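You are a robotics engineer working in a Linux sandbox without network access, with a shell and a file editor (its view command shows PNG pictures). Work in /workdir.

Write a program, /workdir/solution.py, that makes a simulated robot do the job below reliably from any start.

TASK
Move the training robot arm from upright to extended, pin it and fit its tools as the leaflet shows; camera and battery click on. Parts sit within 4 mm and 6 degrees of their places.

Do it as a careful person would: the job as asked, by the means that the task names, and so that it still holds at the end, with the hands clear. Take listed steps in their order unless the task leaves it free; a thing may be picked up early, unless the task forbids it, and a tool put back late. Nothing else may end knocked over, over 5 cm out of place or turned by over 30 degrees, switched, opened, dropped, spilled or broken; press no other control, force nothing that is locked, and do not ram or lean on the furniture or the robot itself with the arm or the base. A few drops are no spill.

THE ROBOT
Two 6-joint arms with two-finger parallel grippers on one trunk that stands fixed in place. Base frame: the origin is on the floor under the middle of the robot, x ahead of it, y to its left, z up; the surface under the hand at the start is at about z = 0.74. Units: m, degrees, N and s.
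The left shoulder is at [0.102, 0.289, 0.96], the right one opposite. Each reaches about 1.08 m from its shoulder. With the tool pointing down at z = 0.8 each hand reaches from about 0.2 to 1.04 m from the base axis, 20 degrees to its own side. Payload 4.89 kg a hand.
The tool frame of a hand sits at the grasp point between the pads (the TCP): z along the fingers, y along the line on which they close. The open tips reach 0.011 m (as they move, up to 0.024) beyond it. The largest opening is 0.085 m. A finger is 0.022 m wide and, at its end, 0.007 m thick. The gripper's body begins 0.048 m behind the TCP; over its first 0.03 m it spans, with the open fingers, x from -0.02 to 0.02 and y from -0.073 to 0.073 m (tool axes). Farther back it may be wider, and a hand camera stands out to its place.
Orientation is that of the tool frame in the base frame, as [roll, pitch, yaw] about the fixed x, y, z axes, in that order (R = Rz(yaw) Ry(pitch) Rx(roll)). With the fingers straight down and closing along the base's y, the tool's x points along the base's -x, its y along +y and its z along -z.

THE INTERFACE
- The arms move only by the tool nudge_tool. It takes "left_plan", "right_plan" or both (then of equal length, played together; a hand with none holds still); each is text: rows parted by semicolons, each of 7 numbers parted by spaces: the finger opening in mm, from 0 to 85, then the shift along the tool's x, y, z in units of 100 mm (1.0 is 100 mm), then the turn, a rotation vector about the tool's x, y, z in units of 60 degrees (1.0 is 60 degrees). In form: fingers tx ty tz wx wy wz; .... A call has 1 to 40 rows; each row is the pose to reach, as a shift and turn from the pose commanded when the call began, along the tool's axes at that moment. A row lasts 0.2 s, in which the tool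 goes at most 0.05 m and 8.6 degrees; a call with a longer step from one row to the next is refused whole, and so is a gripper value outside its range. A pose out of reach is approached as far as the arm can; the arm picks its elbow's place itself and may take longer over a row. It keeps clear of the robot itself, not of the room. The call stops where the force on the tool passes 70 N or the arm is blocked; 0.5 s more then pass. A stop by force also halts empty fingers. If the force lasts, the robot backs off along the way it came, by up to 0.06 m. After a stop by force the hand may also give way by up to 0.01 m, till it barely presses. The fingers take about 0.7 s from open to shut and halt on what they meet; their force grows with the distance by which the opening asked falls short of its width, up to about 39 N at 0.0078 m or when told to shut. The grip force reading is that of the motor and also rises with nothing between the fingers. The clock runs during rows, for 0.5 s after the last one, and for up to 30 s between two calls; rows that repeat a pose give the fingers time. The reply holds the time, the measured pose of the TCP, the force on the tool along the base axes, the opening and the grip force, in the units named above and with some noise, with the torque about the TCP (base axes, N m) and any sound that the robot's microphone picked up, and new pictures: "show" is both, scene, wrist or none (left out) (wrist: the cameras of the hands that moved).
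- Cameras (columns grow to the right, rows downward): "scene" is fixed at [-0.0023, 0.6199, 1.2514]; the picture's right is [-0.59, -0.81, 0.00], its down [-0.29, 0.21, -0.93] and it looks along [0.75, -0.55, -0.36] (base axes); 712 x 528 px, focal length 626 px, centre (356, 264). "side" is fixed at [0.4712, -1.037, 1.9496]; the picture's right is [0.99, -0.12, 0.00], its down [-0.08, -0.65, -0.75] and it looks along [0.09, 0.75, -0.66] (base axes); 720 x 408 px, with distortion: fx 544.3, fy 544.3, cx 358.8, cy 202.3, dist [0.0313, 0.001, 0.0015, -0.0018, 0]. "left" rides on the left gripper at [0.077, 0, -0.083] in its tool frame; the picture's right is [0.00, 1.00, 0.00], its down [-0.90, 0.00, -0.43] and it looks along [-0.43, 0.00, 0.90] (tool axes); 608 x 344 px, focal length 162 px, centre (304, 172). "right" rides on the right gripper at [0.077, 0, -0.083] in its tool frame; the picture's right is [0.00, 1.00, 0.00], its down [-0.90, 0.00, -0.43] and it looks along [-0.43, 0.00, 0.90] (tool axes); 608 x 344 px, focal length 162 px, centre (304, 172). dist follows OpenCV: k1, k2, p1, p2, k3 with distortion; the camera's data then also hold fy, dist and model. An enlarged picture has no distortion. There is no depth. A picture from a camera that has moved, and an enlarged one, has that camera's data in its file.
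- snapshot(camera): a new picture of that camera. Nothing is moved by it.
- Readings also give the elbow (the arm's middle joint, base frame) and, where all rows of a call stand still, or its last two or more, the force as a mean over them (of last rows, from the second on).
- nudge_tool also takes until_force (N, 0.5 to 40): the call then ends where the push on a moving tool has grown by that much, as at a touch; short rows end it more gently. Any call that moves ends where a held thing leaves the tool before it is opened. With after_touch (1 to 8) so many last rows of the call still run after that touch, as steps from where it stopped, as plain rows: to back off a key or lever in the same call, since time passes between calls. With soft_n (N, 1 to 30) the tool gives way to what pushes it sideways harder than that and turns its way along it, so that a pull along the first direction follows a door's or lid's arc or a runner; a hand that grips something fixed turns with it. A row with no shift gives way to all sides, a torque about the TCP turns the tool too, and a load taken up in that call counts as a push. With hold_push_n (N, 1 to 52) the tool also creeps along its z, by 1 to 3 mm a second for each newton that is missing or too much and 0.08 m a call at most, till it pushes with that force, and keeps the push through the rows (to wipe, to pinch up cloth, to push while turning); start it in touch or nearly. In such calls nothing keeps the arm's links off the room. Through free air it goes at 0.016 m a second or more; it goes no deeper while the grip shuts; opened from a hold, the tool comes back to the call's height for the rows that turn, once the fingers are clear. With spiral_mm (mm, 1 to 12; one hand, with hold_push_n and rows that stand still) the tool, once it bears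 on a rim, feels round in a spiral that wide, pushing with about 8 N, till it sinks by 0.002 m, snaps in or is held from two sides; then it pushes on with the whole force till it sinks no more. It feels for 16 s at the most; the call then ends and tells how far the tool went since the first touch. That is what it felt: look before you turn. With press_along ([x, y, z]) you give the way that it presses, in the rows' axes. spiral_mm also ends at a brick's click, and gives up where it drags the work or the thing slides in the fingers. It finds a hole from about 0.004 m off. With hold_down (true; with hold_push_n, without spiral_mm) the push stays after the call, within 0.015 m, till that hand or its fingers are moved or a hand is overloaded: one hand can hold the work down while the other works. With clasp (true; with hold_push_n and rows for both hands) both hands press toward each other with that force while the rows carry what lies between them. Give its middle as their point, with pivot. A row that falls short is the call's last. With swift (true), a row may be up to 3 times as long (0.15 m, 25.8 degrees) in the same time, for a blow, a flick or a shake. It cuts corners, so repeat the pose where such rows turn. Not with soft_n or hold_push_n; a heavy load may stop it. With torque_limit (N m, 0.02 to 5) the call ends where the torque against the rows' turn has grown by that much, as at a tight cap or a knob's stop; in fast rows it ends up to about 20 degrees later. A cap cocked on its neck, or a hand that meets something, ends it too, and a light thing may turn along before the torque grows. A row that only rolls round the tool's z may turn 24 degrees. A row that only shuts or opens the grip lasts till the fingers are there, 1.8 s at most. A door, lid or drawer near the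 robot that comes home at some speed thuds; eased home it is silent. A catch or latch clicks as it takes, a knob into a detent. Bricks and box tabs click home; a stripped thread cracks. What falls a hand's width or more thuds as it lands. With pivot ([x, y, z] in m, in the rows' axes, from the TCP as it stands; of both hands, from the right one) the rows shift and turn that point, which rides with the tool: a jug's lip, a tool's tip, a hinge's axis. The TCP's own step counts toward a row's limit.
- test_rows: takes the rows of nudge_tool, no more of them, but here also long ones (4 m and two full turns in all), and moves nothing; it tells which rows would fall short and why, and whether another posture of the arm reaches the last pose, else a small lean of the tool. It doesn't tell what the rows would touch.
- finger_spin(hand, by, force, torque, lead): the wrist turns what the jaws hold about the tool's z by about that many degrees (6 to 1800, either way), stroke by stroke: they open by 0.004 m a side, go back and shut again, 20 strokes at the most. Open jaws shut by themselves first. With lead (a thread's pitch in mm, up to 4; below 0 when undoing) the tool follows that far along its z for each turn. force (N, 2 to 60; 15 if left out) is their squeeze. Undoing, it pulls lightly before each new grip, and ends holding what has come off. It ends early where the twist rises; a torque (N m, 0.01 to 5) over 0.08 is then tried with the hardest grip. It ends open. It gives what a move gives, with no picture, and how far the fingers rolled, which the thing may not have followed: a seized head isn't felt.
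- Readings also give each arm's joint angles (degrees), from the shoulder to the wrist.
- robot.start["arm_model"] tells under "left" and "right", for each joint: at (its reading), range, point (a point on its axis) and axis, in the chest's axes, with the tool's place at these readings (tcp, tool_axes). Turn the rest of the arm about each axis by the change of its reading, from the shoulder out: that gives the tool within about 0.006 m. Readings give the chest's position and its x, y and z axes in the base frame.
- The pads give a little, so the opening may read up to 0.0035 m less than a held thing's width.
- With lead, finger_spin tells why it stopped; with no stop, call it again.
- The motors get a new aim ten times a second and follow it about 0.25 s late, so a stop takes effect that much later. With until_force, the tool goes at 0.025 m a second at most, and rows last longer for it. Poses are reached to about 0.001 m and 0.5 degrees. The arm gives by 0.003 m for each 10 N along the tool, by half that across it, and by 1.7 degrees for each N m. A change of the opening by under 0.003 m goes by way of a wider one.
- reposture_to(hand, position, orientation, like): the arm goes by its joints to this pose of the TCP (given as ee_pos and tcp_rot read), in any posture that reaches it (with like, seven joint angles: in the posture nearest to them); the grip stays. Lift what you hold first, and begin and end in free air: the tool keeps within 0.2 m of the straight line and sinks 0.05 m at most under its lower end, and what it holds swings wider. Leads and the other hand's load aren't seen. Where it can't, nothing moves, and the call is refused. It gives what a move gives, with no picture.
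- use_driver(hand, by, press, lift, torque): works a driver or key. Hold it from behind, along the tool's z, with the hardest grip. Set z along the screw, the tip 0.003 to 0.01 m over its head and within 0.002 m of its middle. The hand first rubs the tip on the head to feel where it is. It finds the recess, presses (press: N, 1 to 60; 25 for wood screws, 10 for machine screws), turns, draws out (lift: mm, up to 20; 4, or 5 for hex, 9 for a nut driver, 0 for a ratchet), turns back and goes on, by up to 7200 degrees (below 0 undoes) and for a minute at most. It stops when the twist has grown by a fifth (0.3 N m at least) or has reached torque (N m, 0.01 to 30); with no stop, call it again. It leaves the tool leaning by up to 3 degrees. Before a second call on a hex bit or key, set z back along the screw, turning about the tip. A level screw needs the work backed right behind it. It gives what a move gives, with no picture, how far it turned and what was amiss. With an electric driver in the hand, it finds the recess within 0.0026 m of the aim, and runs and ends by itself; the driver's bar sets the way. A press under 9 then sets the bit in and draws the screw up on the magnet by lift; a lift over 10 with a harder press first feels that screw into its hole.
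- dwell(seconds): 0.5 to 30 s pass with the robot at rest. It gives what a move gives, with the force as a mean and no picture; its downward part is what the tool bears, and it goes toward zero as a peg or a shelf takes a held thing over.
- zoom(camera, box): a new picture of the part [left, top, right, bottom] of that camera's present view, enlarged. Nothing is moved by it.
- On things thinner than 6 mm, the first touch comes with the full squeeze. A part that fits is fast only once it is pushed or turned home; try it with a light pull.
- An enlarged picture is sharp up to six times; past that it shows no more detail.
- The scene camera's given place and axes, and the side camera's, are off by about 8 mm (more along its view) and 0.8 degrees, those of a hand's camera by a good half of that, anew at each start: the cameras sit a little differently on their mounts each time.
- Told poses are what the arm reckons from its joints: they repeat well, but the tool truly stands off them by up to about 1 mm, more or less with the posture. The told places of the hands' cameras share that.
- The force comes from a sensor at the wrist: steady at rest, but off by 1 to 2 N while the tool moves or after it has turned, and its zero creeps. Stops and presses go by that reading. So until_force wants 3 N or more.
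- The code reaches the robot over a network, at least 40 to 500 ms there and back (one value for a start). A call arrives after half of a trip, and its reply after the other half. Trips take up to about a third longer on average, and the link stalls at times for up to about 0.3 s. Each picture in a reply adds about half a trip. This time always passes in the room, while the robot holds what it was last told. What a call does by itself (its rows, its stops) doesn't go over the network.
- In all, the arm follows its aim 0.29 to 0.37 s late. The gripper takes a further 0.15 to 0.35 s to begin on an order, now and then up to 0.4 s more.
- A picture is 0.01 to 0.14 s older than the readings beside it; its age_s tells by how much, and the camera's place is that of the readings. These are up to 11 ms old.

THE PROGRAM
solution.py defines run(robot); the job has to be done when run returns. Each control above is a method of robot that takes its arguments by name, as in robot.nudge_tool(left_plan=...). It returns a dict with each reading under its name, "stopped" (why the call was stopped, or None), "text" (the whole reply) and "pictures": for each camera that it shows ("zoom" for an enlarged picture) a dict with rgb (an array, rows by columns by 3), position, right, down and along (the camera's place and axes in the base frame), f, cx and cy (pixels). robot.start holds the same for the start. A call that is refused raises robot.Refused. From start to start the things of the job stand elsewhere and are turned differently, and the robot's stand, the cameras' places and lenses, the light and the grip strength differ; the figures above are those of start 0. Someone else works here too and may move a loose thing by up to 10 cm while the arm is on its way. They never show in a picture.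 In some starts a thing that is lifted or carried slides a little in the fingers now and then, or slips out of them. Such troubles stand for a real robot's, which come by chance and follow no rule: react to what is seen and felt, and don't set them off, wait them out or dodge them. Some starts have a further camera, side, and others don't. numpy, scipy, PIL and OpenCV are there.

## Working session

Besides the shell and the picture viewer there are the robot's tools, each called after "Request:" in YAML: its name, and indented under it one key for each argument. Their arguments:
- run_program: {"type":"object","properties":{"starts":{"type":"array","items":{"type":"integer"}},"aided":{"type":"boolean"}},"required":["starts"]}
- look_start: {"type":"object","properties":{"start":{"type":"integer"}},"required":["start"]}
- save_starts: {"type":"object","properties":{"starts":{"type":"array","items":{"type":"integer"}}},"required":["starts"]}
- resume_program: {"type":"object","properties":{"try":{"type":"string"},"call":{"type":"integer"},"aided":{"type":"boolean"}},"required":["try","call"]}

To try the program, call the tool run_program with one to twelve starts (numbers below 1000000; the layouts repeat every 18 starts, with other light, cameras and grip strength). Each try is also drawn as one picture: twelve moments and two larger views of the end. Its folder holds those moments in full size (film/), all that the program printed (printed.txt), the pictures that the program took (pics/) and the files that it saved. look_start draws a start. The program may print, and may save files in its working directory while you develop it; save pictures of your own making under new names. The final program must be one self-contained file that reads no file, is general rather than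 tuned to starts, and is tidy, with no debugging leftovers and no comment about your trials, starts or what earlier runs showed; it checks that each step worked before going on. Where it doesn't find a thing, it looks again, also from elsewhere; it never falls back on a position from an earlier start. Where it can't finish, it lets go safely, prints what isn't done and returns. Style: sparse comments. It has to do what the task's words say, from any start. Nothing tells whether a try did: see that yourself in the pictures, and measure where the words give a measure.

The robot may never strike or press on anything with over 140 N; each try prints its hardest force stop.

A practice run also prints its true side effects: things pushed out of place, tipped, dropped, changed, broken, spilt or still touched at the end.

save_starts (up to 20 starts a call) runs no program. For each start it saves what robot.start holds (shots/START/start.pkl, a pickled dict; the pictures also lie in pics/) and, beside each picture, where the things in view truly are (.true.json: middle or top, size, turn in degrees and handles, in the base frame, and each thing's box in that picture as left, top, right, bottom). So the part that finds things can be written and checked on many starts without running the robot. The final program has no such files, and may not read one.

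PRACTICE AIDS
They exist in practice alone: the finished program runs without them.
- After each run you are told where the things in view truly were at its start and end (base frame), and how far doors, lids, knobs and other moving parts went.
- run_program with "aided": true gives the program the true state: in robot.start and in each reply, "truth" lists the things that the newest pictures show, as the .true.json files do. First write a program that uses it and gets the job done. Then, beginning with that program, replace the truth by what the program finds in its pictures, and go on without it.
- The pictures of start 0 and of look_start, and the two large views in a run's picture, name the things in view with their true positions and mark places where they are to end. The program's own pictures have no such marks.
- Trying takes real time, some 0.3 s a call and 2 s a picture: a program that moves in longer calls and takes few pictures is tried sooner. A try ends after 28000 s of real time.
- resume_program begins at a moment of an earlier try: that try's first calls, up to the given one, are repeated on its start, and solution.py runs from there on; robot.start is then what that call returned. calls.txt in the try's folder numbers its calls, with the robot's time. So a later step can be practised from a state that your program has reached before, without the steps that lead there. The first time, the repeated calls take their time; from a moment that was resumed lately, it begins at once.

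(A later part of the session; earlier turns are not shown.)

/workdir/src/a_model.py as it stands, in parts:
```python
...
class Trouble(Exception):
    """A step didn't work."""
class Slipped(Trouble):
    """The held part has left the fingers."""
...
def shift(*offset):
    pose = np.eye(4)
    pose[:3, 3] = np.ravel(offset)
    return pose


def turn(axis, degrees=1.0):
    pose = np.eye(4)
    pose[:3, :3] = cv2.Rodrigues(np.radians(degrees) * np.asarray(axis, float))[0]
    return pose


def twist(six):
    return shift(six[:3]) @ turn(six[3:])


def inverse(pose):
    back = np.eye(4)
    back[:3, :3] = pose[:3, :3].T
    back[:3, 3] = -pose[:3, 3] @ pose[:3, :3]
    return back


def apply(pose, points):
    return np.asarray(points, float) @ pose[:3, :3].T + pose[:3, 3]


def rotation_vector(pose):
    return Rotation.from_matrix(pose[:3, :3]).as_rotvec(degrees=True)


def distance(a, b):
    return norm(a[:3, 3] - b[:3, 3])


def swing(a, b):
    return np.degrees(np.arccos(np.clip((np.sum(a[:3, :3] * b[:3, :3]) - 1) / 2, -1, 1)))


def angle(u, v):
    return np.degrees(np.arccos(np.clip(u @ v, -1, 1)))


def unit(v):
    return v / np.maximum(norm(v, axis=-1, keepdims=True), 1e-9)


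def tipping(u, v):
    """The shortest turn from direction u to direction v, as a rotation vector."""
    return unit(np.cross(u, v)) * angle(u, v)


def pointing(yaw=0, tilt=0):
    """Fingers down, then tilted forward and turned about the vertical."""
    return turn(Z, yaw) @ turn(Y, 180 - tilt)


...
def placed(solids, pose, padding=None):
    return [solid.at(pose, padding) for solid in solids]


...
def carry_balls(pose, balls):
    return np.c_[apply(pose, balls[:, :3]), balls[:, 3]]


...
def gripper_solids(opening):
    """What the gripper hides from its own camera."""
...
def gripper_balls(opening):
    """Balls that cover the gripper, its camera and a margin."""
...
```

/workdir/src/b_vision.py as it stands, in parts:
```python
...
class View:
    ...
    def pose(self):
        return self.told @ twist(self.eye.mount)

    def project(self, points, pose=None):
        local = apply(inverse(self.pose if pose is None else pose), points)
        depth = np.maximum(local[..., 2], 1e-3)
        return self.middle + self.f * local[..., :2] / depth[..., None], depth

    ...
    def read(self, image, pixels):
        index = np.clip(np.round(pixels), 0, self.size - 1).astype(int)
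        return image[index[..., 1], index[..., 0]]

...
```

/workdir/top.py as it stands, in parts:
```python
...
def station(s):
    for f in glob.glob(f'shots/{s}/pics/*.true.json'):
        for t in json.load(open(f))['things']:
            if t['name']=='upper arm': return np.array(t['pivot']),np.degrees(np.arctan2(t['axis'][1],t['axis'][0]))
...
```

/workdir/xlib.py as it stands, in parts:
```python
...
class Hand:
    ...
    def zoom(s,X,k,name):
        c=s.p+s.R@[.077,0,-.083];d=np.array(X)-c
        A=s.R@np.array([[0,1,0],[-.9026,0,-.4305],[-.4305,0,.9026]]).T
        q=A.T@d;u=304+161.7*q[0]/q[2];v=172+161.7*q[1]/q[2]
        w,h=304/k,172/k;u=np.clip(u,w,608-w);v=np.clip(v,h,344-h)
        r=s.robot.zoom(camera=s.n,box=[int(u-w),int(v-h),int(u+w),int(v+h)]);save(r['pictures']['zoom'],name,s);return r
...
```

```bash
cd /workdir && cat xlib.py e2.py e4.py e5.py mont.py top.py tr.py; ls runs runs/008_start0 | head -80; nproc; python3 --version
```

```text
import numpy as np, pickle
from PIL import Image
from scipy.spatial.transform import Rotation as Rot
np.set_printoptions(precision=4,suppress=True,linewidth=160)
def rx(a): return Rot.from_euler('x',a,degrees=True).as_matrix()
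def ry(a): return Rot.from_euler('y',a,degrees=True).as_matrix()
def rz(a): return Rot.from_euler('z',a,degrees=True).as_matrix()
DOWN=np.diag([-1.,1,-1])
class Hand:
    def __init__(s,robot,name):
        s.robot=robot;s.n=name;s.take(robot.start);s.cp,s.cR=s.p.copy(),s.R.copy();s.g=85 if s.gap>0.08 else (0 if s.last[name+'_finger_force']>10 else s.gap*1000)
    def take(s,r):
        s.last=r;n=s.n
        s.p=np.array(r[n+'_ee_pos']);s.R=Rot.from_euler('xyz',r[n+'_tcp_rot'],degrees=True).as_matrix()
        s.F=np.array(r[n+'_ft_force']);s.T=np.array(r[n+'_torque']);s.gap=r[n+'_finger_gap']
    def path(s,poses,step=0.045,ang=8,hold=0,v=False,**kw):
        L=[];p0,R0=s.cp,s.cR
        for p,R,g in poses:
            p=np.array(p,float);w=Rot.from_matrix(R0.T@R).as_rotvec()
            n=int(max(1,np.ceil(np.linalg.norm(p-p0)/step),np.ceil(np.degrees(np.linalg.norm(w))/ang)))
            for i in range(1,n+1): L.append((p0+(p-p0)*i/n,R0@Rot.from_rotvec(w*i/n).as_matrix(),g))
            p0,R0=p,R
        L+=[L[-1]]*hold
        while L:
            c,L=L[:40],L[40:]
            rows=[' '.join('%.5f'%x for x in [g,*(s.cR.T@(p-s.cp)*10),*(np.degrees(Rot.from_matrix(s.cR.T@R).as_rotvec())/60)]) for p,R,g in c]
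            r=s.robot.nudge_tool(**{s.n+'_plan':'; '.join(rows)},**kw)
            s.take(r);s.cp,s.cR,s.g=c[-1]
            print(s.n,'t',r['clock'],'p',s.p,'err',((s.p-s.cp)*1000).round(1),np.degrees(Rot.from_matrix(s.cR.T@s.R).as_rotvec()).round(2),'F',s.F,'T',s.T,'gap',s.gap,r[s.n+'_finger_force'],(r['stopped'] or '')[:90])
            x=[l for l in r['text'].split('\n') if not l.startswith(('left_','right_','chest','clock','stopped')) and 'joints allow' not in l]
            if x: print('   NOTE',x)
            if np.linalg.norm(s.p-s.cp)>.003 and np.linalg.norm(s.F)<5: s.cp,s.cR=s.p.copy(),s.R.copy()
            if v: print({k:x for k,x in r.items() if k not in('pictures','truth')})
            if r['stopped'] or 'hold_push_n' in kw or 'soft_n' in kw:
                s.cp,s.cR=s.p.copy(),s.R.copy()
                if r['stopped']: break
        return r
    def go(s,p=None,R=None,g=None,**kw):
        return s.path([(s.cp if p is None else p,s.cR if R is None else R,s.g if g is None else g)],**kw)
    def snap(s,name):
        r=s.robot.snapshot(camera=s.n);P=r['pictures'][s.n];s.pic=P;save(P,name,s);return r
    def zoom(s,X,k,name):
        c=s.p+s.R@[.077,0,-.083];d=np.array(X)-c
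        A=s.R@np.array([[0,1,0],[-.9026,0,-.4305],[-.4305,0,.9026]]).T
        q=A.T@d;u=304+161.7*q[0]/q[2];v=172+161.7*q[1]/q[2]
        w,h=304/k,172/k;u=np.clip(u,w,608-w);v=np.clip(v,h,344-h)
        r=s.robot.zoom(camera=s.n,box=[int(u-w),int(v-h),int(u+w),int(v+h)]);save(r['pictures']['zoom'],name,s);return r
def save(P,name,h=None):
    Image.fromarray(P['rgb']).save(name+'.png')
    P=dict(P)
    if h: P['tp']=h.p;P['tR']=h.R;P['gap']=h.gap
    pickle.dump(P,open(name+'.pkl','wb'))
def szoom(robot,cam,X,k,name,P=None):
    P=P or robot.start['pictures'].get(cam) or robot.snapshot(camera=cam)['pictures'][cam]
    d=np.array(X)-P['position'];z=d@P['along'];u=P['cx']+P['f']*(d@P['right'])/z;v=P['cy']+P['f']*(d@P['down'])/z
    H,W=P['rgb'].shape[:2];w,h=W/2/k,H/2/k;u=np.clip(u,w,W-w);v=np.clip(v,h,H-h)
    r=robot.zoom(camera=cam,box=[int(u-w),int(v-h),int(u+w),int(v+h)]);save(r['pictures']['zoom'],name);return r
def truth(r):
    for t in r.get('truth',[]): print('   T',t['name'],t['centre'],t.get('now',''),t.get('yaw',''),t.get('tilt',''))
def ang(r): return [t['now'] for n in('upper arm','forearm','wrist ring') for t in r['truth'] if t['name']==n]
def run(robot):
    O=np.array([.71,.2,.825])
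    L=Hand(robot,'left');Rr=Hand(robot,'right')
    Rr.go([.4,-.5,1.12],DOWN)
    def tip(p,R): return p-R[:,2]*.02
    def sh(a,off=0):
        R=ry(-45+a*.4)@DOWN
        return tip(O+rx(a)@[0,.03+off,.14]+[0,.007,0],R),R,0
    p,R,g=sh(0,.012)
    L.go(p-[.08,0,0],R,0);L.go(p)
    szoom(robot,'scene',L.p,3,'a0')
    for a in range(0,46,5):
        r=L.path([sh(a)],step=.004);print(a,ang(r))
    szoom(robot,'scene',L.p,3,'a1')
    r=L.path([sh(a) for a in range(46,58)],until_force=8);print(ang(r));print(r['text'])
    r=L.path([sh(46,.01)]);print(ang(r))
    L.go(L.cp+[-.04,0.02,.06]);L.go(O+[0,-.05,.3],DOWN)
    E=O+rx(50)@[0,0,.14]
    def el(a,off=0):
        return tip(E+rx(50+a)@[.038,.03+off,.13]+[0,.007*np.cos(np.radians(50+a)),.004],DOWN),DOWN,0
    p,R,g=el(0,.012)
    L.go(p+[0,0,.08]);L.go(p)
    szoom(robot,'scene',L.p,3,'a2')
    for a in range(0,51,5):
        r=L.path([el(a)],step=.004);print(a,ang(r))
    r=L.path([el(a) for a in range(51,63)],until_force=8);print(ang(r))
    szoom(robot,'scene',L.p,3,'a3')
    r=L.go(L.cp+[0,0,.08]);print(ang(r))
    W=E+rx(105)@[0,0,.13]
    def wr(a,off=0):
        return tip(W+rx(105+a)@[-.012,.056,-.008-off]+[0,.007,.004],DOWN),DOWN,0
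    p,R,g=wr(0,.01)
    L.go(p+[0,0,.04]);L.go(p)
    szoom(robot,'scene',L.p,3,'a4')
    for a in range(0,61,10):
        r=L.path([wr(a)],step=.004);print(a,ang(r))
    r=L.path([wr(a) for a in range(62,95,2)],until_force=8);print(ang(r))
    szoom(robot,'scene',L.p,3,'a5')
    r=L.go(L.cp+[0,0,.08]);print(ang(r))
    r=robot.dwell(seconds=10);print(ang(r))
def run(robot):
    O=np.array([.71,.2,.825])
    L=Hand(robot,'left')
    E=O+rx(50)@[0,0,.14];W=E+rx(105)@[0,0,.13]
    holes=[O+rx(30)@[-.013,.021,0],E+rx(85)@[-.013,.021,0],W+rx(80)@[-.013,.0175,0]]
    R=ry(-20)@DOWN;back=-R[:,2]*.0135;ex,ey,ez=np.eye(3)
    L.go([.62,-.03,1.02],R,40)
    for i,(h,e) in enumerate(zip(holes,[[0,0,0],[0,0,.001],[0,0.002,-.002]])):
        p=O+[-.036,.115+.05*i,-.052]+back
        L.go([.63,p[1],1.0],R,40);L.go(p+[0,0,.05]);L.go(p,step=.02,hold=2)
        L.go(g=0,hold=2);L.zoom(L.p-back+[.01,0,0],4,f'p{i}a')
        L.go(p-[.045,0,0],step=.005);L.go(L.cp+[0,0,.2])
        q=h+[-.0153-.038-.005,0,0]+back+e
        L.go([q[0],q[1],1.0]);r=L.go(q,hold=2);L.zoom(L.p-back+[.02,0,0],4,f'p{i}b');r=szoom(robot,'side',h-[.02,0,0],6,f'p{i}c')
        print([t for t in L.last['truth'] if t['name']=='lock pin'],h)
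        r=L.go(q+[.046,0,0],step=.003,until_force=6)
        print('depth',(L.p-q)[0]-.005)
        r=L.go(hold_push_n=10,spiral_mm=5,press_along=list(L.cR.T@ex),hold=3)
        print('depth',(L.p-q)[0]-.005)
        L.go(g=32);L.go(L.cp+[-.03,0,.01]);L.zoom(h-[.01,0,0],4,f'p{i}d');L.go([L.cp[0],L.cp[1],1.0])
def tr(r,n): print('    ',[(t['centre'],t['yaw'],t['tilt'],t['foot_top_z']) for t in r['truth'] if n in t['name']])
def run(robot):
    O=np.array([.71,.2,.825]);ex,ey,ez=np.eye(3)
    L=Hand(robot,'left')
    C=O+[-.1275,-.0702,-.085];R=rz(168.6-180)@DOWN
    L.go([*C[:2],1.0],R,50);L.go(C+[0,0,.08]);L.go(C+[0,0,.029],step=.02,hold=2);L.go(g=0,hold=2);L.zoom(C+[0,0,.014],3,'c0')
    L.go([*C[:2],1.02]);S=O+[.028,-.171,.097];R=rz(90)@DOWN
    L.go([*S[:2],1.02],R);r=L.go(S+[0,0,.029+.014],hold=2);L.zoom(S+[0,0,.02],3,'c1');szoom(robot,'scene',S,5,'c2');tr(L.last,'camera')
    r=L.go(S+[0,0,.025],step=.003,until_force=5);tr(r,'camera')
    for i in range(10):
        r=L.go(L.cp-[0,0,.001],hold=2);tr(r,'camera')
        if L.F[2]>24: break
    L.go(g=45);L.go(L.cp+[0,0,.06]);L.zoom(S+[0,0,.01],4,'c3');tr(L.last,'camera')
    N=O+[-.108,-.3048,-.085];R=DOWN
    L.go([*N[:2],1.02],R,60);L.go(N+[0,0,.14],hold=2);L.go(g=0,hold=2);L.zoom(N+[0,0,.09],2,'n0')
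    L.go(N+[0,0,.33]);G=O+[0,-.2848,.0653]
    L.go([*G[:2],L.cp[2]]);L.go(G+[0,0,.14-.035],step=.01,hold=2);L.zoom(G+[0,0,.04],2,'n1');szoom(robot,'scene',G,4,'n2');tr(L.last,'nutr')
    r=L.go(G+[0,0,.14-.094],step=.004,until_force=5);tr(r,'nutr')
    L.go(g=50);L.go(L.cp+[0,0,.07]);L.zoom(G+[0,0,.03],3,'n3');tr(L.last,'nutr')
    B=O+[-.093,-.2356,-.085]
    L.go([*B[:2],1.02],R,50);L.go(B+[0,0,.08]);L.go(B+[0,0,.03],step=.02,hold=2,until_force=5);L.go(g=0,hold=2);L.zoom(B+[0,0,.014],3,'b0')
    L.go([*B[:2],1.02]);S=G+[0,0,.054]
    L.go([*S[:2],1.02],R);r=L.go(S+[0,0,.03+.014],hold=2);L.zoom(S+[0,0,.02],3,'b1');szoom(robot,'scene',S,5,'b2');tr(L.last,'batt')
    r=L.go(S+[0,0,.025],step=.003,until_force=5);tr(r,'batt')
    for i in range(10):
        r=L.go(L.cp-[0,0,.001],hold=2);tr(r,'batt')
        if L.F[2]>24: break
    L.go(g=45);L.go(L.cp+[0,0,.06]);L.zoom(S+[0,0,.01],4,'b3');tr(L.last,'batt')
import sys
from PIL import Image
def mont(out,cols,files,scale=1.0):
    ims=[Image.open(f).convert('RGB') for f in files]
    ims=[i.resize((int(i.width*scale),int(i.height*scale)),Image.LANCZOS) for i in ims]
    w=max(i.width for i in ims);h=max(i.height for i in ims)
    rows=(len(ims)+cols-1)//cols
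    M=Image.new('RGB',(w*cols,h*rows))
    for k,i in enumerate(ims): M.paste(i,((k%cols)*w,(k//cols)*h))
    M.save(out)
if __name__=='__main__':
    mont(sys.argv[1],int(sys.argv[2]),sys.argv[4:],float(sys.argv[3]))
import pickle,json,glob,numpy as np,cv2
from xlib import *
def station(s):
    for f in glob.glob(f'shots/{s}/pics/*.true.json'):
        for t in json.load(open(f))['things']:
            if t['name']=='upper arm': return np.array(t['pivot']),np.degrees(np.arctan2(t['axis'][1],t['axis'][0]))
def rect(P,O,yaw,z=-.085,res=.004):
    x,y=np.meshgrid(np.arange(.55,-.4,-res),np.arange(.75,-.85,-res),indexing='ij')
    X=np.stack([x,y,0*x+z],-1)@rz(yaw).T+O-P['position'];d=X@P['along']
    return cv2.remap(P['rgb'],(P['cx']-.5+P['f']*(X@P['right'])/d).astype('f4'),(P['cy']-.5+P['f']*(X@P['down'])/d).astype('f4'),1)
if __name__=='__main__':
    ims=[]
    for s in range(18):
        st=pickle.load(open(f'shots/{s}/start.pkl','rb'));O,yaw=station(s)
        I=rect(st['pictures']['side'],O,yaw)
        for p in[(0,0),(-.032,-.389),(-.26,0),(.45,0)]: cv2.circle(I,(int((.75-p[1])/.004),int((.55-p[0])/.004)),2,(255,0,255),-1)
        ims.append(I)
    Image.fromarray(np.vstack([np.hstack(ims[i:i+3]) for i in range(0,18,3)])).save('pics/a.png')
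import json,pickle,glob,sys
import numpy as np
for s in map(int,sys.argv[1:]):
    st=pickle.load(open(f'shots/{s}/start.pkl','rb'))
    T={}
    for f in glob.glob(f'shots/{s}/pics/*.true.json'):
        for t in json.load(open(f))['things']:
            T[(t['name'],tuple(t['centre']))]=t
    print(s,list(st['pictures']),st['left_ee_pos'],st['right_ee_pos'],st['chest position'],st['pictures']['scene']['position'],[ (p['f'],p['rgb'].shape[:2]) for p in st['pictures'].values()])
    for k,t in sorted(T.items()):
        if 'pivot' in t: print('    ',t['name'],t['pivot'],t['axis'],t['now'],t['shut_open'])
        else: print('    ',t['name'],t['centre'],t['yaw'],t['tilt'],t['size'])
runs:
001_start0
003_start0
004_start0
005_start0
006_start0
007_start0
008_start0

runs/008_start0:
b0.pkl
b0.png
b1.pkl
b1.png
b2.pkl
b2.png
b3.pkl
b3.png
c0.pkl
c0.png
c1.pkl
c1.png
c2.pkl
c2.png
c3.pkl
c3.png
calls.txt
film
film.png
n0.pkl
n0.png
n1.pkl
n1.png
n2.pkl
n2.png
n3.pkl
n3.png
pics
printed.txt
solution.py
2
Python 3.13.15
```

View /workdir/start0/pics/000_scene.png

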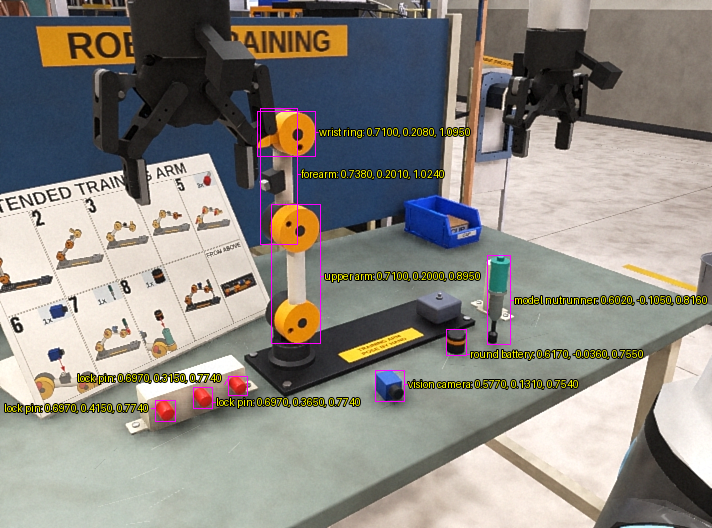

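```bash
cd /workdir && cat > t2.py <<'E'
exec(open('src/a_model.py').read())
import pickle,json,glob
from top import station
np.set_printoptions(suppress=True,linewidth=200)
for s in range(18):
    st=pickle.load(open(f'shots/{s}/start.pkl','rb'));O,yaw=station(s);T=shift(O[0]*1000,O[1]*1000,740)@turn(Z,yaw)
    D={}
    for f in glob.glob(f'shots/{s}/pics/*.true.json'):
        for t in json.load(open(f))['things']: D[t['name']]=t
    out=[]
    for n in('vision camera','model nutrunner','round battery','leaflet'):
        t=D[n];out.append(f"{n.split()[-1][:3]} {apply(inverse(T),np.array(t['centre'])*1000)[:2].round()} {t['yaw']-yaw:.0f}")
    print(s,(O*1000).round(),round(yaw),*out,[D[n]['shut_open'] for n in('upper arm','forearm','wrist ring')],(np.array(st['left_ee_pos'])*1000).round(),(np.array(st['right_ee_pos'])*1000).round(),st['chest position'])
print(st['arm_model'])
print({k:v for k,v in st.items() if k not in('pictures','arm_model','text')})
E
python3 t2.py
```

```text
Traceback (most recent call last):
  File "/workdir/t2.py", line 12, in <module>
    t=D[n];out.append(f"{n.split()[-1][:3]} {apply(inverse(T),np.array(t['centre'])*1000)[:2].round()} {t['yaw']-yaw:.0f}")
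      ~^^^
KeyError: 'leaflet'
```

```bash
cd /workdir && sed -i "s/        t=D\[n\];out/        if n in D: t=D[n];out/" t2.py && python3 t2.py
```

```text
0 [710. 200. 825.] 0 cam [-133.  -69.] 169 nut [-108. -305.] -94 bat [ -93. -236.] -22 [[0.0, 50.0], [0.0, 55.0], [0.0, 75.0]] [ 500.  420. 1107.] [ 550. -106. 1073.] [0.0, 0.0002, 0.9598]
1 [560. 150. 825.] 0 cam [-100. -180.] 52 nut [  86. -492.] -164 bat [-162.  -50.] -146 [[0.0, 50.0], [0.0, 55.0], [0.0, 75.0]] [ 500.  568. 1108.] [ 555.  -80. 1030.] [0.0001, 0.0001, 0.9599]
2 [560.   0. 825.] 0 cam [-186.   14.] -99 nut [-119. -306.] -153 bat [-213. -145.] 171 lea [191. 190.] -75 [[0.0, 50.0], [0.0, 55.0], [0.0, 75.0]] [ 550.  293. 1130.] [ 514. -223. 1110.] [-0.0001, -0.0, 0.9598]
3 [510. -50. 825.] 0 cam [-202. -307.] -106 nut [ -71. -153.] -65 bat [-160. -367.] 103 lea [222. 311.] -96 [[0.0, 50.0], [0.0, 55.0], [0.0, 75.0]] [ 541.  146. 1081.] [ 519. -343. 1135.] [0.0, -0.0, 0.96]
4 [ 714. -431.  825.] -45 cam [-107. -182.] 130 nut [ -12. -446.] 111 bat [-160.   92.] 199 [[0.0, 50.0], [0.0, 55.0], [0.0, 75.0]] [ 474.   20. 1127.] [ 474. -505. 1093.] [0.0001, -0.0001, 0.9599]
5 [460.  50. 825.] 0 cam [-170.   11.] -66 nut [-189. -284.] -50 bat [-220. -175.] -27 lea [345. 273.] -90 [[0.0, 50.0], [0.0, 55.0], [0.0, 75.0]] [ 629.  310. 1046.] [ 548. -115. 1064.] [-0.0, 0.0, 0.9599]
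6 [760.  50. 825.] 0 cam [-114. -228.] -122 nut [-184. -135.] 82 bat [-117. -332.] 89 [[0.0, 50.0], [0.0, 55.0], [0.0, 75.0]] [ 521.  205. 1113.] [ 518. -213. 1029.] [-0.0, -0.0, 0.9601]
7 [460.  50. 825.] 0 cam [-171.  -68.] 28 nut [-103. -290.] -20 bat [-111. -160.] 170 lea [303. 180.] -86 [[0.0, 50.0], [0.0, 55.0], [0.0, 75.0]] [ 571.  372. 1119.] [ 630. -236. 1119.] [0.0001, 0.0001, 0.9601]
8 [560. 150. 825.] 0 cam [-156.  113.] 15 nut [-187. -221.] -58 bat [  65. -374.] 68 lea [184. 173.] -84 [[0.0, 50.0], [0.0, 55.0], [0.0, 75.0]] [ 486.  386. 1094.] [ 556.  -68. 1043.] [0.0, -0.0002, 0.9601]
9 [560.  50. 825.] 0 cam [  52. -407.] -91 nut [  -2. -416.] -79 bat [-111.  -61.] 108 [[0.0, 50.0], [0.0, 55.0], [0.0, 75.0]] [ 518.  332. 1133.] [ 528. -187. 1088.] [-0.0001, 0.0001, 0.96]
10 [660. 450. 825.] 0 cam [-124.  151.] -134 nut [-124. -159.] 132 bat [  -2. -501.] -98 [[0.0, 50.0], [0.0, 55.0], [0.0, 75.0]] [ 377.  561. 1130.] [ 467.   82. 1035.] [0.0, -0.0001, 0.96]
11 [660. 150. 825.] 0 cam [-103. -164.] 27 nut [  19. -350.] 124 bat [  66. -425.] 19 lea [251. 304.] -85 [[0.0, 50.0], [0.0, 55.0], [0.0, 75.0]] [ 600.  373. 1033.] [ 549. -113. 1134.] [0.0, 0.0002, 0.96]
12 [660.  50. 825.] 0 cam [ 61. 105.] -114 nut [-178. -235.] 152 bat [ -85. -284.] -59 [[0.0, 50.0], [0.0, 55.0], [0.0, 75.0]] [ 494.  265. 1117.] [ 687. -306. 1046.] [0.0, 0.0001, 0.96]
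13 [760. -50. 825.] 0 cam [-123.   14.] 8 nut [-187. -311.] 140 bat [-152.  -54.] -99 [[0.0, 50.0], [0.0, 55.0], [0.0, 75.0]] [ 524.  199. 1121.] [ 635. -223. 1030.] [0.0001, 0.0001, 0.9602]
14 [710. 400. 825.] 0 cam [-185. -304.] -134 nut [-152. -381.] 10 bat [-112. -328.] -171 [[0.0, 50.0], [0.0, 55.0], [0.0, 75.0]] [ 401.  513. 1067.] [ 555.   79. 1029.] [-0.0, -0.0, 0.9598]
15 [460.  50. 825.] 0 cam [-159. -280.] -11 nut [-112.  -73.] 63 bat [-184.  -32.] -110 lea [224. 282.] -106 [[0.0, 50.0], [0.0, 55.0], [0.0, 75.0]] [ 611.  457. 1098.] [ 652. -182. 1030.] [-0.0, 0.0, 0.96]
16 [660.  50. 825.] 0 cam [-135. -170.] -142 nut [ 165. -296.] -68 bat [-194. -319.] -145 [[0.0, 50.0], [0.0, 55.0], [0.0, 75.0]] [ 519.  211. 1121.] [ 597. -265. 1111.] [-0.0001, -0.0001, 0.9601]
17 [760. 350. 825.] 0 cam [-184.  222.] -178 nut [-101. -167.] -14 bat [-188. -332.] 121 [[0.0, 50.0], [0.0, 55.0], [0.0, 75.0]] [ 502.  490. 1128.] [ 474.  -32. 1120.] [-0.0001, -0.0001, 0.9598]
{'left': {'at': [-26.44, -8.78, 0.0, 100.23, 91.41, 90.03, -26.48], 'range': [[-170.0, 170.0], [-95.0, 112.0], [0.0, 0.0], [2.0, 164.0], [-66.0, 273.0], [-170.0, 170.0], [-175.0, 175.0]], 'point': [[0.06, 0.42, 0.0], [0.1215, 0.2964, 0.0], [0.1215, 0.2964, 0.0], [0.0051, 0.3849, 0.42], [0.3559, 0.5594, 0.4101], [0.4125, 0.4457, 0.4101], [0.5019, 0.4902, 0.31]], 'axis': [[0.0, 0.0, -1.0], [-0.4453, 0.8954, 0.0], [0.0, 0.0, 0.0], [-0.4453, 0.8954, 0.0], [0.4453, -0.8954, 0.0], [0.8954, 0.4453, -0.0007], [0.0009, -0.0002, 1.0]], 'slides': [False, False, False, False, False, False, False], 'tcp': [0.5018, 0.4902, 0.1679], 'tool_axes': [[-1.0, 0.0005, 0.0009], [0.0005, 1.0, 0.0002], [-0.0009, 0.0002, -1.0]]}, 'right': {'at': [29.47, 7.97, 0.0, 84.75, 92.83, 90.02, 29.51], 'range': [[-170.0, 170.0], [-95.0, 112.0],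 [0.0, 0.0], [2.0, 164.0], [-66.0, 273.0], [-170.0, 170.0], [-175.0, 175.0]], 'point': [[0.06, -0.42, 0.0], [-0.0079, -0.2999, 0.0], [-0.0079, -0.2999, 0.0], [0.1079, -0.3849, 0.4209], [0.4487, -0.1923, 0.4023], [0.3863, -0.0817, 0.4023], [0.4735, -0.0324, 0.3025]], 'axis': [[0.0, 0.0, 1.0], [-0.492, 0.8706, 0.0], [0.0, 0.0, 0.0], [-0.492, 0.8706, 0.0], [0.492, -0.8706, 0.0], [-0.8706, -0.492, -0.002], [0.0018, 0.0007, -1.0]], 'slides': [False, False, False, False, False, False, False], 'tcp': [0.4738, -0.0323, 0.1604], 'tool_axes': [[-1.0, 0.0006, -0.0018], [0.0006, 1.0, 0.0007], [0.0018, 0.0007, -1.0]]}}
{'stopped': None, 'clock': 0.0, 'left_ee_pos': [0.502, 0.49, 1.128], 'left_tcp_rot': [180.0, -0.1, -180.0], 'left_ft_force': [0.0, 0.0, 0.0], 'left_torque': [0.0, 0.0, 0.0], 'left_finger_gap': 0.0853, 'left_finger_force': 0.0, 'left_joint angles': [-26.4, -8.8, 0.0, 100.2, 91.4, 90.0, -26.5], 'left_elbow': [0.0051, 0.385, 1.3802], 'right_ee_pos': [0.4737, -0.0324, 1.1205], 'right_tcp_rot': [180.0, 0.1, -180.0], 'right_ft_force': [0.0, 0.0, 0.0], 'right_torque': [0.0, 0.0, 0.0], 'right_finger_gap': 0.0853, 'right_finger_force': 0.0, 'right_joint angles': [29.5, 8.0, 0.0, 84.8, 92.8, 90.0, 29.5], 'right_elbow': [0.1079, -0.3851, 1.3811], 'chest position': [-0.0001, -0.0001, 0.9598], 'chest axes': [[1.0, -0.0002, 0.0], [0.0002, 1.0, 0.0], [0.0, 0.0, 1.0]]}
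```

```bash
cd /workdir && cat > src/c_motion.py <<'E'
# ---------------------------------------------------------------- moving

WIDE_OPEN = 85
LINK_RADIUS = 48
SPECK = box('gripper', (0, 0.1), (0, 0.1), (0, 0.1))
Posture = namedtuple('Posture', 'heading roll leeway balls')


class Arm:
    """The kinematics of one of the robot's arms, with the elbow up."""

    def __init__(self, model, chest):
        joints = apply(chest, 1000 * np.array(model['point']))
        normal, along = np.array([model['axis'][1], model['tool_axes'][2]]) @ chest[:3, :3].T
        self.base = joints[0]
        self.aside = (joints - self.base) @ normal
        flat = joints - self.aside[:, None] * normal
        self.upper, self.fore = norm(flat[3] - flat[1]), norm(flat[4] - flat[3])
        rest = apply(chest, 1000 * np.array(model['tcp'])) - joints[5]
        self.tool, self.wrist = rest @ along, norm(np.cross(rest, along))
        self.ranges = np.array(model['range'])[[0, 1, 3, 4, 6]].T

    def posture(self, pose):
        """Leeway is the least angle left to a joint's end or a singular posture."""
        wrist = apply(pose, (0, 0, -self.tool)) - self.base
        heading = (np.arctan2(wrist[1], wrist[0])
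                   - np.arcsin(np.clip(self.aside[6] / norm(wrist[:2]), -1, 1)))
        out, normal = turn(Z, np.degrees(heading))[:3, :2].T
        along = pose[:3, 2]
        link = unit((along @ out) * Z - along[2] * out)
        end = wrist - self.aside[6] * normal - self.wrist * link
        cosine = (end @ end - self.upper ** 2 - self.fore ** 2) / (2 * self.upper * self.fore)
        bend = np.arccos(np.clip(cosine, -1, 1))
        lean = (np.arctan2(end @ out, end[2])
                - np.arctan2(self.fore * np.sin(bend), self.upper + self.fore * np.cos(bend)))
        pitch = lean + bend + np.arctan2(link[2], link @ out)
        roll = np.arctan2(-link @ pose[:3, 1], -link @ pose[:3, 0])
        angles = np.degrees([heading, lean, bend, pitch, roll])
        leeway = min(*(angles - self.ranges[0]), *(self.ranges[1] - angles),
                     70 - abs(90 - angle(along, normal)))
        elbow = self.upper * (np.sin(lean) * out + np.cos(lean) * Z)
        corners = [point + self.aside[joint] * normal for point, joint in
                   ((elbow / 2, 1), (elbow, 1), (elbow, 3), (end, 3), (end, 6))] + [wrist]
        spine = np.vstack([np.linspace(a, b, count + 1)[1:] for a, b, count in
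                           zip(corners, corners[1:], (3, 2, 7, 3, 2))])
        balls = np.c_[spine + self.base, np.full(len(spine), LINK_RADIUS)]
        return Posture(angles[0], angles[-1], leeway, balls)

    def reach(self, point):
        return norm((point - self.base)[:2])

    def coordinates(self, pose):
        """Bearing, reach, height, tilt about x and y, and the yaw as the wrist is wound."""
        x, y, _ = pose[:3, 3] - self.base
        tilt = tipping(-Z, pose[:3, 2])
        back = (turn(-tilt) @ pose)[:3, 0]
        posture = self.posture(pose)
        wound = posture.heading + posture.roll
        yaw = wound + (np.degrees(np.arctan2(back[1], back[0])) - wound) % 360 - 180
        return np.array([np.degrees(np.arctan2(y, x)), np.hypot(x, y), pose[2, 3], *tilt[:2], yaw])

    def pose_at(self, coordinates):
        bearing, reach, height, *tilt, yaw = coordinates
        place = self.base * (1, 1, 0) + apply(turn(Z, bearing), (reach, 0, height))
        return shift(place) @ turn((*tilt, 0)) @ pointing(yaw)

    def sweep(self, corners):
        """Poses through the corners, given as coordinates, slowing down at each."""
        poses = []
        for a, b in zip(corners, corners[1:]):
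            change = b - a
            length = norm([np.radians(change[0]) * max(a[1], b[1]), *change[1:3]])
            rows = max(length / 30, norm(change[3:]) / 5)
            if rows > 0.01:
                shares = (1 - np.cos(np.linspace(0, np.pi, int(rows) + 3)[1:])) / 2
                poses += [self.pose_at(a + share * change) for share in shares]
        return poses


def between(a, b, step):
    """Poses on the straight way from a to b, without a."""
    count = int(max(distance(a, b) / step, swing(a, b) / 8.3)) + 1
    way, turning = b[:3, 3] - a[:3, 3], rotation_vector(inverse(a) @ b)
    return [shift(way * share) @ a @ turn(turning * share)
            for share in np.linspace(0, 1, count + 1)[1:]]


def subdivided(poses, step):
    return [pose for a, b in zip(poses, poses[1:]) for pose in between(a, b, step)]


def backed(pose, length):
    return pose @ shift(0, 0, -length)


class Hand:
    def __init__(self, robot, side):
        self.robot, self.side = robot, side
        chest = shift(1000 * np.array(robot.start['chest position']))
        chest[:3, :3] = np.transpose(robot.start['chest axes'])
        self.arm = Arm(robot.start['arm_model'][side], chest)
        self.eye = Eye()
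        self.opening = WIDE_OPEN
        self.part = None
        self.grasp = None
        self.heard = ''
        self.note(robot.start)
        self.first_view = self.view(robot.start['pictures'][side])
        self.lens = inverse(self.pose) @ self.first_view.told

    def note(self, reply):
        self.pose = shift(1000 * np.array(reply[self.side + '_ee_pos']))
        self.pose[:3, :3] = Rotation.from_euler(
            'xyz', reply[self.side + '_tcp_rot'], degrees=True).as_matrix()
        self.gap = 1000 * reply[self.side + '_finger_gap']
        self.force = np.array(reply[self.side + '_ft_force'])
        self.heard += str(reply.get('heard', ''))
        if self.part:
            self.part.pose = self.pose @ self.grasp

    def span(self):
        return int(np.clip(round(self.gap), 0, WIDE_OPEN))

    def balls(self):
        """The gripper and its load, in the tool frame."""
        balls = gripper_balls(self.span())
        return np.vstack([balls, carry_balls(self.grasp, self.part.balls)]) if self.part else balls

    def play(self, poses, **options):
        """One call to the robot. Tells whether it was stopped."""
        steps = [inverse(self.pose) @ pose for pose in poses]
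        rows = [(self.opening, *step[:3, 3] / 100, *rotation_vector(step) / 60) for step in steps]
        plan = '; '.join(' '.join(f'{value:.5f}' for value in row) for row in rows)
        reply = self.robot.nudge_tool(**{self.side + '_plan': plan}, **options)
        self.note(reply)
        if self.part and reply['stopped']:
            self.note(self.robot.dwell(seconds=0.6))
        if self.part and self.gap < 5:
            part, self.part = self.part, None
            part.fallen = True
            raise Slipped(f'the {part.name} slipped out of the fingers')
        return bool(reply['stopped'])

    def follow(self, poses, step, **options):
        rows = subdivided([self.pose, *poses], step) + [poses[-1]]
        return any(self.play(rows[i:i + 40], **options) for i in range(0, len(rows), 40))

    def move(self, *poses, step=48):
        if self.follow(poses, step) or distance(self.pose, poses[-1]) > 10:
            raise Trouble(f'the {self.side} arm was held up')

    def settle(self, pose, step=20):
        """Moves to a pose in free air and takes out what error is left."""
        for _ in range(3):
            if distance(self.pose, pose) > 0.25 or swing(self.pose, pose) > 0.25:
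                self.move(pose, pose, step=step)

    def feel(self, *poses, force=5, step=3):
        """Moves till the tool meets that force. Tells whether it did."""
        return self.follow(poses, step, until_force=force)

    def set_fingers(self, opening):
        if opening != self.opening:
            self.opening = opening
            self.play([self.pose] * 3)

    def view(self, picture):
        return View(picture, self.eye, placed(gripper_solids(self.span()), self.pose))

    def snapshot(self):
        return self.view(self.robot.snapshot(camera=self.side)['pictures'][self.side])

    def close_up(self, points, margin):
        whole = self.first_view
        pixels, depth = whole.project(points, self.pose @ self.lens @ twist(self.eye.mount))
        border = margin * whole.f / depth[:, None]
        low, high = (pixels - border).min(0), (pixels + border).max(0)
        size = np.floor(whole.size * np.clip(((high - low) / whole.size).max(), 0.2, 0.95))
        corner = np.clip((low + high - size) // 2, 0, whole.size - size)
        reply = self.robot.zoom(camera=self.side, box=[int(v) for v in (*corner, *corner + size)])
        return self.view(reply['pictures']['zoom'])

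    def vantage(self, point, yaw, slant, away):
        """The tool pose from which the camera looks at the point, slanting from the vertical."""
        squint = min(slant, 22)
        gaze = apply(turn(Y, -squint), away * Z)
        return shift(point) @ pointing(yaw, slant - squint) @ shift(-self.lens[:3, 3] - gaze)


E
cat runs/006_start0/calls.txt | head -30; cat e3.py; cat runs/008_start0/printed.txt | cut -c1-220 | head -70
```

```text
1 2.8 s nudge_tool
2 4.8 s nudge_tool
3 6.1 s nudge_tool
4 6.2 s zoom
5 7.9 s nudge_tool
6 9.6 s nudge_tool
7 11.2 s nudge_tool
8 12.9 s nudge_tool
9 14.5 s nudge_tool
10 16.1 s nudge_tool
11 17.7 s nudge_tool
12 19.3 s nudge_tool
13 21.1 s nudge_tool
14 22.7 s nudge_tool
15 22.9 s zoom
16 25.3 s nudge_tool
17 26.5 s nudge_tool
18 27.7 s nudge_tool
19 29.4 s nudge_tool
20 30.8 s nudge_tool
21 32.1 s nudge_tool
22 32.2 s zoom
23 34.1 s nudge_tool
24 35.7 s nudge_tool
25 37.4 s nudge_tool
26 38.8 s nudge_tool
27 40.2 s nudge_tool
28 41.7 s nudge_tool
29 43.1 s nudge_tool
30 44.5 s nudge_tool
def view(H,X,d,az,el):
    R=rz(az)@ry(-(90-el-25.5))@DOWN
    al=R@[-.4305,0,.9026];al=Rot.from_rotvec(R[:,1]*np.radians(12)).apply(al)
    H.go(np.array(X)-d*al-R@[.077,0,-.083],R,85,hold=2)
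def run(robot):
    O=np.array([.71,.2,.825])
    L=Hand(robot,'left')
    E=O+rx(50)@[0,0,.14];W=E+rx(105)@[0,0,.13];f=np.array([-.013,0,0])
    M=(E+W)/2+[.028,0,.025];G=W+[0,-.05,.005]
    k=0
    for az,el in[(0,35),(-35,40),(35,40),(0,60)]:
        view(L,E+[0,-.02,0],.24,az,el)
        for n,X,z in[('S',O+f,6),('E',E+f,5),('W',W+f,5),('M',M,6),('G',G,6)]: L.zoom(X,z,f'v{k}{n}')
        L.snap(f'v{k}A');k+=1
    for az,el in[(-70,55),(60,55),(0,85)]:
        view(L,W+[0,0,.02],.19,az,el)
        for n,X,z in[('M',M,6),('G',G,6),('E',E+f,5),('W',W+f,5)]: L.zoom(X,z,f'v{k}{n}')
        L.snap(f'v{k}A');k+=1
    N=np.array([.602,-.105,.83]);B=np.array([.617,-.036,.755]);C=np.array([.577,.131,.754])
    for az,el in[(0,60),(-30,25)]:
        view(L,N,.24,az,el)
        L.zoom(N,2.5,f'v{k}N');L.zoom(N+[0,0,.035],6,f'v{k}T');L.zoom(B,6,f'v{k}B');k+=1
    L.go(L.cp+[0,0,.1])
    for az,el in[(-20,40),(50,45),(-75,35)]:
        view(L,C,.2,az,el)
        L.zoom(C,6,f'v{k}C');L.zoom(B,6,f'v{k}B');L.zoom(O+f,5,f'v{k}S');L.snap(f'v{k}A');k+=1
    P=O+[-.03,.165,-.051]
    for az,el in[(-40,45),(0,35),(30,55),(0,88)]:
        view(L,P,.2,az,el)
        L.zoom(P,3.5,f'v{k}P');L.zoom(O+f,5,f'v{k}S');L.snap(f'v{k}A');k+=1
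left t 209.3 p [0.5823 0.1293 1.0006] err [-0.2 -0.5  0.6] [-0.1  0.  -0.2] F [-0.9  0.2  0.9] T [-0.08 -0.13 -0.02] gap 0.0503 0.1 
left t 211.2 p [0.5822 0.1304 0.8204] err [-0.3  0.6  0.4] [-0.1  0.1 -0.2] F [-0.6  0.2  0.7] T [-0.07 -0.08 -0.02] gap 0.0503 0.1 
left t 213.0 p [0.5826 0.1303 0.7692] err [0.1 0.5 0.2] [-0.1  0.  -0.2] F [-0.7  0.3  0.6] T [-0.08 -0.08 -0.01] gap 0.0503 0.2 
left t 215.0 p [0.5826 0.1303 0.7693] err [0.1 0.5 0.3] [-0.1  0.1 -0.2] F [-0.4  0.3  0.9] T [-0.09 -0.05 -0.02] gap 0.026 39.3 
left t 217.4 p [0.5826 0.1302 1.0197] err [ 0.1  0.4 -0.3] [-0.1  0.1 -0.2] F [-1.1  0.2 -0.1] T [-0.06 -0.15 -0.03] gap 0.026 38.7 
left t 220.8 p [0.7378 0.0289 1.0202] err [-0.2 -0.1  0.2] [ 0.3 -0.1 -0.1] F [ 1.7 -2.2 -3.7] T [0.38 0.34 0.02] gap 0.026 38.9 
left t 222.4 p [0.7383 0.0285 0.9653] err [ 0.3 -0.5  0.3] [ 0.1 -0.1 -0.1] F [ 1.6 -2.5 -3.6] T [0.44 0.32 0.02] gap 0.026 39.0 
     [([0.739, 0.022, 0.95], -90.0, 0, [0.936, 0.964])]
left t 225.7 p [0.7377 0.0291 0.9524] err [-0.3  0.1  5.4] [-0.  -0.  -0.1] F [ 0.2 -0.3  0.3] T [-0.04  0.09  0.01] gap 0.026 38.7 stopped in row 7 (left hand): the force on the tool changed by as much as was asked; the
   NOTE ['heard: snap']
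     [([0.738, 0.023, 0.937], -90.0, 0, [0.923, 0.951])]
left t 227.2 p [0.7377 0.0291 0.9524] err [0. 0. 1.] [-0.  -0.1 -0. ] F [0.6 0.  2.4] T [-0.01  0.13  0.03] gap 0.026 38.7 
     [([0.738, 0.023, 0.937], -90.0, 0, [0.923, 0.951])]
left t 228.6 p [0.7376 0.029  0.9524] err [-0.1 -0.1  2. ] [ 0.1 -0.1 -0.1] F [-0.1  0.8  4.5] T [-0.1   0.1   0.07] gap 0.026 38.9 
     [([0.738, 0.023, 0.937], -90.0, 0, [0.923, 0.951])]
left t 230.0 p [0.7377 0.0291 0.9523] err [0.  0.  2.9] [ 0.1 -0.  -0.1] F [-1.8 -0.8  6.2] T [-0.09  0.12  0.06] gap 0.026 38.9 
     [([0.738, 0.023, 0.937], -90.0, 0, [0.923, 0.951])]
left t 231.4 p [0.7376 0.0291 0.9523] err [-0.1  0.   3.9] [ 0.2 -0.1 -0.1] F [-0.6  1.1  7.9] T [-0.08  0.15  0.05] gap 0.026 37.9 
     [([0.738, 0.023, 0.937], -90.0, 0, [0.923, 0.951])]
left t 232.9 p [0.7376 0.0291 0.9523] err [-0.1  0.   4.9] [ 0.1 -0.  -0.1] F [-2.5 -0.7  9.6] T [-0.06  0.14  0.06] gap 0.026 38.6 
     [([0.738, 0.023, 0.937], -90.0, 0, [0.923, 0.951])]
left t 234.3 p [0.7376 0.0291 0.9523] err [-0.1  0.   5.9] [ 0.2 -0.  -0.1] F [-1.5  1.1 11.9] T [-0.04  0.13  0.05] gap 0.026 38.5 
     [([0.738, 0.023, 0.937], -90.0, 0, [0.923, 0.951])]
left t 235.7 p [0.7376 0.0291 0.9523] err [-0.1  0.   6.9] [ 0.1  0.  -0. ] F [-2.3 -0.7 13.2] T [-0.04  0.27  0.06] gap 0.026 38.5 
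     [([0.738, 0.023, 0.937], -90.0, 0, [0.923, 0.951])]
left t 237.1 p [0.7376 0.029  0.9523] err [-0.1 -0.1  7.9] [ 0.1  0.  -0. ] F [-1.9  1.3 15.3] T [-0.04  0.19  0.04] gap 0.026 38.6 
     [([0.738, 0.023, 0.937], -90.0, 0, [0.923, 0.951])]
left t 238.6 p [0.7376 0.0291 0.9523] err [-0.1  0.   8.9] [ 0.1  0.1 -0. ] F [-3.6 -0.1 16.8] T [-0.05  0.21  0.06] gap 0.026 38.4 
     [([0.738, 0.023, 0.937], -90.0, 0, [0.923, 0.951])]
left t 240.0 p [0.7376 0.029  0.9522] err [-0.1 -0.1  9.8] [ 0.1  0.1 -0. ] F [-3.9 -0.1 19.1] T [-0.05  0.26  0.04] gap 0.026 39.0 
     [([0.738, 0.023, 0.937], -90.0, 0, [0.923, 0.951])]
left t 242.2 p [0.7376 0.029  0.9522] err [-0.1 -0.1  9.8] [0.1 0.  0.1] F [ 0.1  0.3 -0.4] T [-0.04  0.01  0.  ] gap 0.0452 0.1 
left t 243.5 p [0.7382 0.0291 1.0023] err [ 0.6  0.1 -9.9] [0. 0. 0.] F [ 0.1 -0.1  0.1] T [ 0.01  0.02 -0.02] gap 0.0452 0.1 
     [([0.738, 0.023, 0.937], -90.0, 0, [0.923, 0.951])]
left t 247.1 p [ 0.6025 -0.1049  1.0202] err [ 0.5 -0.1  0.2] [-0.  -0.1 -0.3] F [-2.   2.6  3.5] T [-0.48 -0.36 -0.03] gap 0.0604 0.0 
left t 249.1 p [ 0.6018 -0.1044  0.8802] err [-0.2  0.4  0.2] [-0.1  0.2  0. ] F [-1.6  2.5  3.3] T [-0.48 -0.29 -0.03] gap 0.0604 0.1 
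left t 251.2 p [ 0.6018 -0.1044  0.8804] err [-0.2  0.4  0.4] [-0.1  0.2  0. ] F [-1.5  2.8  3.5] T [-0.55 -0.32 -0.02] gap 0.0299 38.8 
left t 253.3 p [ 0.6025 -0.1048  1.0696] err [ 0.5  0.  -0.4] [-0.1  0.2  0. ] F [-1.8  2.5  1.7] T [-0.46 -0.34 -0.04] gap 0.0299 39.2 
left t 254.8 p [ 0.7101 -0.0847  1.0697] err [ 0.1  0.1 -0.3] [-0.1  0.2  0. ] F [-2.1  2.2  1.4] T [-0.43 -0.4  -0.02] gap 0.0299 39.1 
left t 257.6 p [ 0.7103 -0.0844  0.9952] err [ 0.3  0.4 -0.1] [-0.1  0.2  0. ] F [-1.9  2.4  1.9] T [-0.45 -0.35 -0.02] gap 0.0299 38.3 
     [([0.71, -0.084, 0.931], -94.0, 0, [0.855, 1.007])]
left t 262.6 p [ 0.7103 -0.0847  0.9417] err [0.3 0.1 5.4] [-0.1  0.2  0. ] F [ 0.2 -0.1  0.1] T [ 0.01 -0.01  0.  ] gap 0.0299 38.9 stopped in row 15 (left hand): the force on the tool changed by as much as was asked; t
     [([0.71, -0.085, 0.877], -94.0, 0, [0.801, 0.953])]
left t 264.0 p [ 0.7103 -0.0847  0.9418] err [0.  0.  0.1] [0. 0. 0.] F [-0.2 -0.4 -0.3] T [ 0.07 -0.04  0.  ] gap 0.05 0.1 
left t 265.2 p [ 0.71   -0.0842  1.0114] err [-0.3  0.5 -0.3] [ 0.  -0.1 -0. ] F [-0.2  0.1 -0.2] T [-0.01 -0.04 -0.01] gap 0.05 0.1 
     [([0.71, -0.085, 0.877], -94.0, 0, [0.801, 0.953])]
left t 267.0 p [ 0.6165 -0.0359  1.0193] err [-0.5 -0.3 -0.7] [ 0.1 -0.1  0. ] F [0.1 0.4 0. ] T [-0.05  0.01 -0.01] gap 0.05 0.1 
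left t 268.8 p [ 0.6168 -0.0358  0.82  ] err [-0.2 -0.2  0. ] [ 0.  0. -0.] F [-0.2 -0.1  0. ] T [ 0.01 -0.03  0.  ] gap 0.05 0.1 
left t 272.1 p [ 0.6172 -0.0361  0.77  ] err [ 0.2 -0.5  0. ] [ 0.  0. -0.] F [0.1 0.5 0. ] T [-0.06  0.03  0.  ] gap 0.05 0.0 
left t 274.1 p [ 0.6172 -0.0361  0.7701] err [ 0.2 -0.5  0.1] [ 0.  0. -0.] F [0.1 0.2 0.1] T [-0.01  0.02  0.  ] gap 0.0299 38.9 
left t 276.5 p [ 0.6163 -0.0352  1.0197] err [-0.7  0.4 -0.3] [ 0.  0. -0.] F [ 0.2  0.1 -0.6] T [-0.02  0.04 -0.01] gap 0.0299 38.7 
left t 277.9 p [ 0.7098 -0.0845  1.0198] err [-0.2  0.3 -0.2] [ 0. -0. -0.] F [-0.3  0.3 -0.5] T [-0.06 -0.07 -0.01] gap 0.0299 38.2 
left t 279.4 p [ 0.7098 -0.0845  0.9883] err [-0.2  0.3 -0. ] [ 0. -0. -0.] F [ 0.   0.3 -0.9] T [-0.04  0.   -0.01] gap 0.0299 39.0 
     [([0.71, -0.085, 0.974], -22.0, 0, [0.958, 0.989])]
left t 282.2 p [ 0.7101 -0.0847  0.9808] err [ 0.1  0.1 11.5] [ 0. -0. -0.] F [ 0.2  0.2 -2. ] T [-0.02  0.04  0.01] gap 0.0299 39.0 stopped in row 6 (left hand): the force on the tool changed by as much as was asked; th
     [([0.71, -0.085, 0.966], -22.0, 0, [0.951, 0.982])]
left t 283.7 p [ 0.7098 -0.0846  0.9799] err [-0.3  0.1  0.1] [0. 0. 0.] F [ 0.1 -0.1 -1.9] T [0.01 0.03 0.01] gap 0.0299 39.2 
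     [([0.71, -0.085, 0.966], -22.0, 0, [0.95, 0.981])]
left t 285.1 p [ 0.7098 -0.0846  0.9796] err [-0.3  0.1  0.8] [0. 0. 0.] F [-0.2  0.2 -0.2] T [0.01 0.01 0.01] gap 0.0299 38.7 
     [([0.71, -0.085, 0.965], -22.0, 0, [0.95, 0.981])]
left t 286.6 p [ 0.7098 -0.0846  0.9796] err [-0.3  0.1  1.8] [ 0.1 -0.   0. ] F [-0.3  0.4  2.8] T [-0.03 -0.01 -0.01] gap 0.0299 39.1 
     [([0.71, -0.085, 0.965], -22.0, 0, [0.95, 0.981])]
left t 288.0 p [ 0.7097 -0.0846  0.9796] err [-0.4  0.1  2.8] [ 0.1 -0.1  0. ] F [-0.5  0.2  4.4] T [ 0.01 -0.01  0.01] gap 0.0299 38.9 
     [([0.71, -0.085, 0.965], -22.0, 0, [0.95, 0.981])]
left t 289.4 p [ 0.7097 -0.0846  0.9796] err [-0.4  0.1  3.8] [ 0.1 -0.1  0. ] F [-0.3  0.4  6.3] T [0.01 0.05 0.01] gap 0.0299 38.5 
     [([0.71, -0.085, 0.965], -22.0, 0, [0.95, 0.981])]
left t 290.8 p [ 0.7097 -0.0846  0.9794] err [-0.4  0.1  4.6] [ 0.1 -0.1  0. ] F [-0.5  0.3  7.7] T [0.03 0.05 0.  ] gap 0.0299 39.4 
     [([0.71, -0.085, 0.965], -22.0, 0, [0.95, 0.981])]
left t 292.2 p [ 0.7101 -0.0846  0.9792] err [0.  0.1 5.4] [ 0.1 -0.1  0. ] F [-0.5  0.4  9.1] T [0.03 0.04 0.  ] gap 0.0299 38.7 
     [([0.71, -0.085, 0.965], -22.0, 0, [0.949, 0.98])]
```

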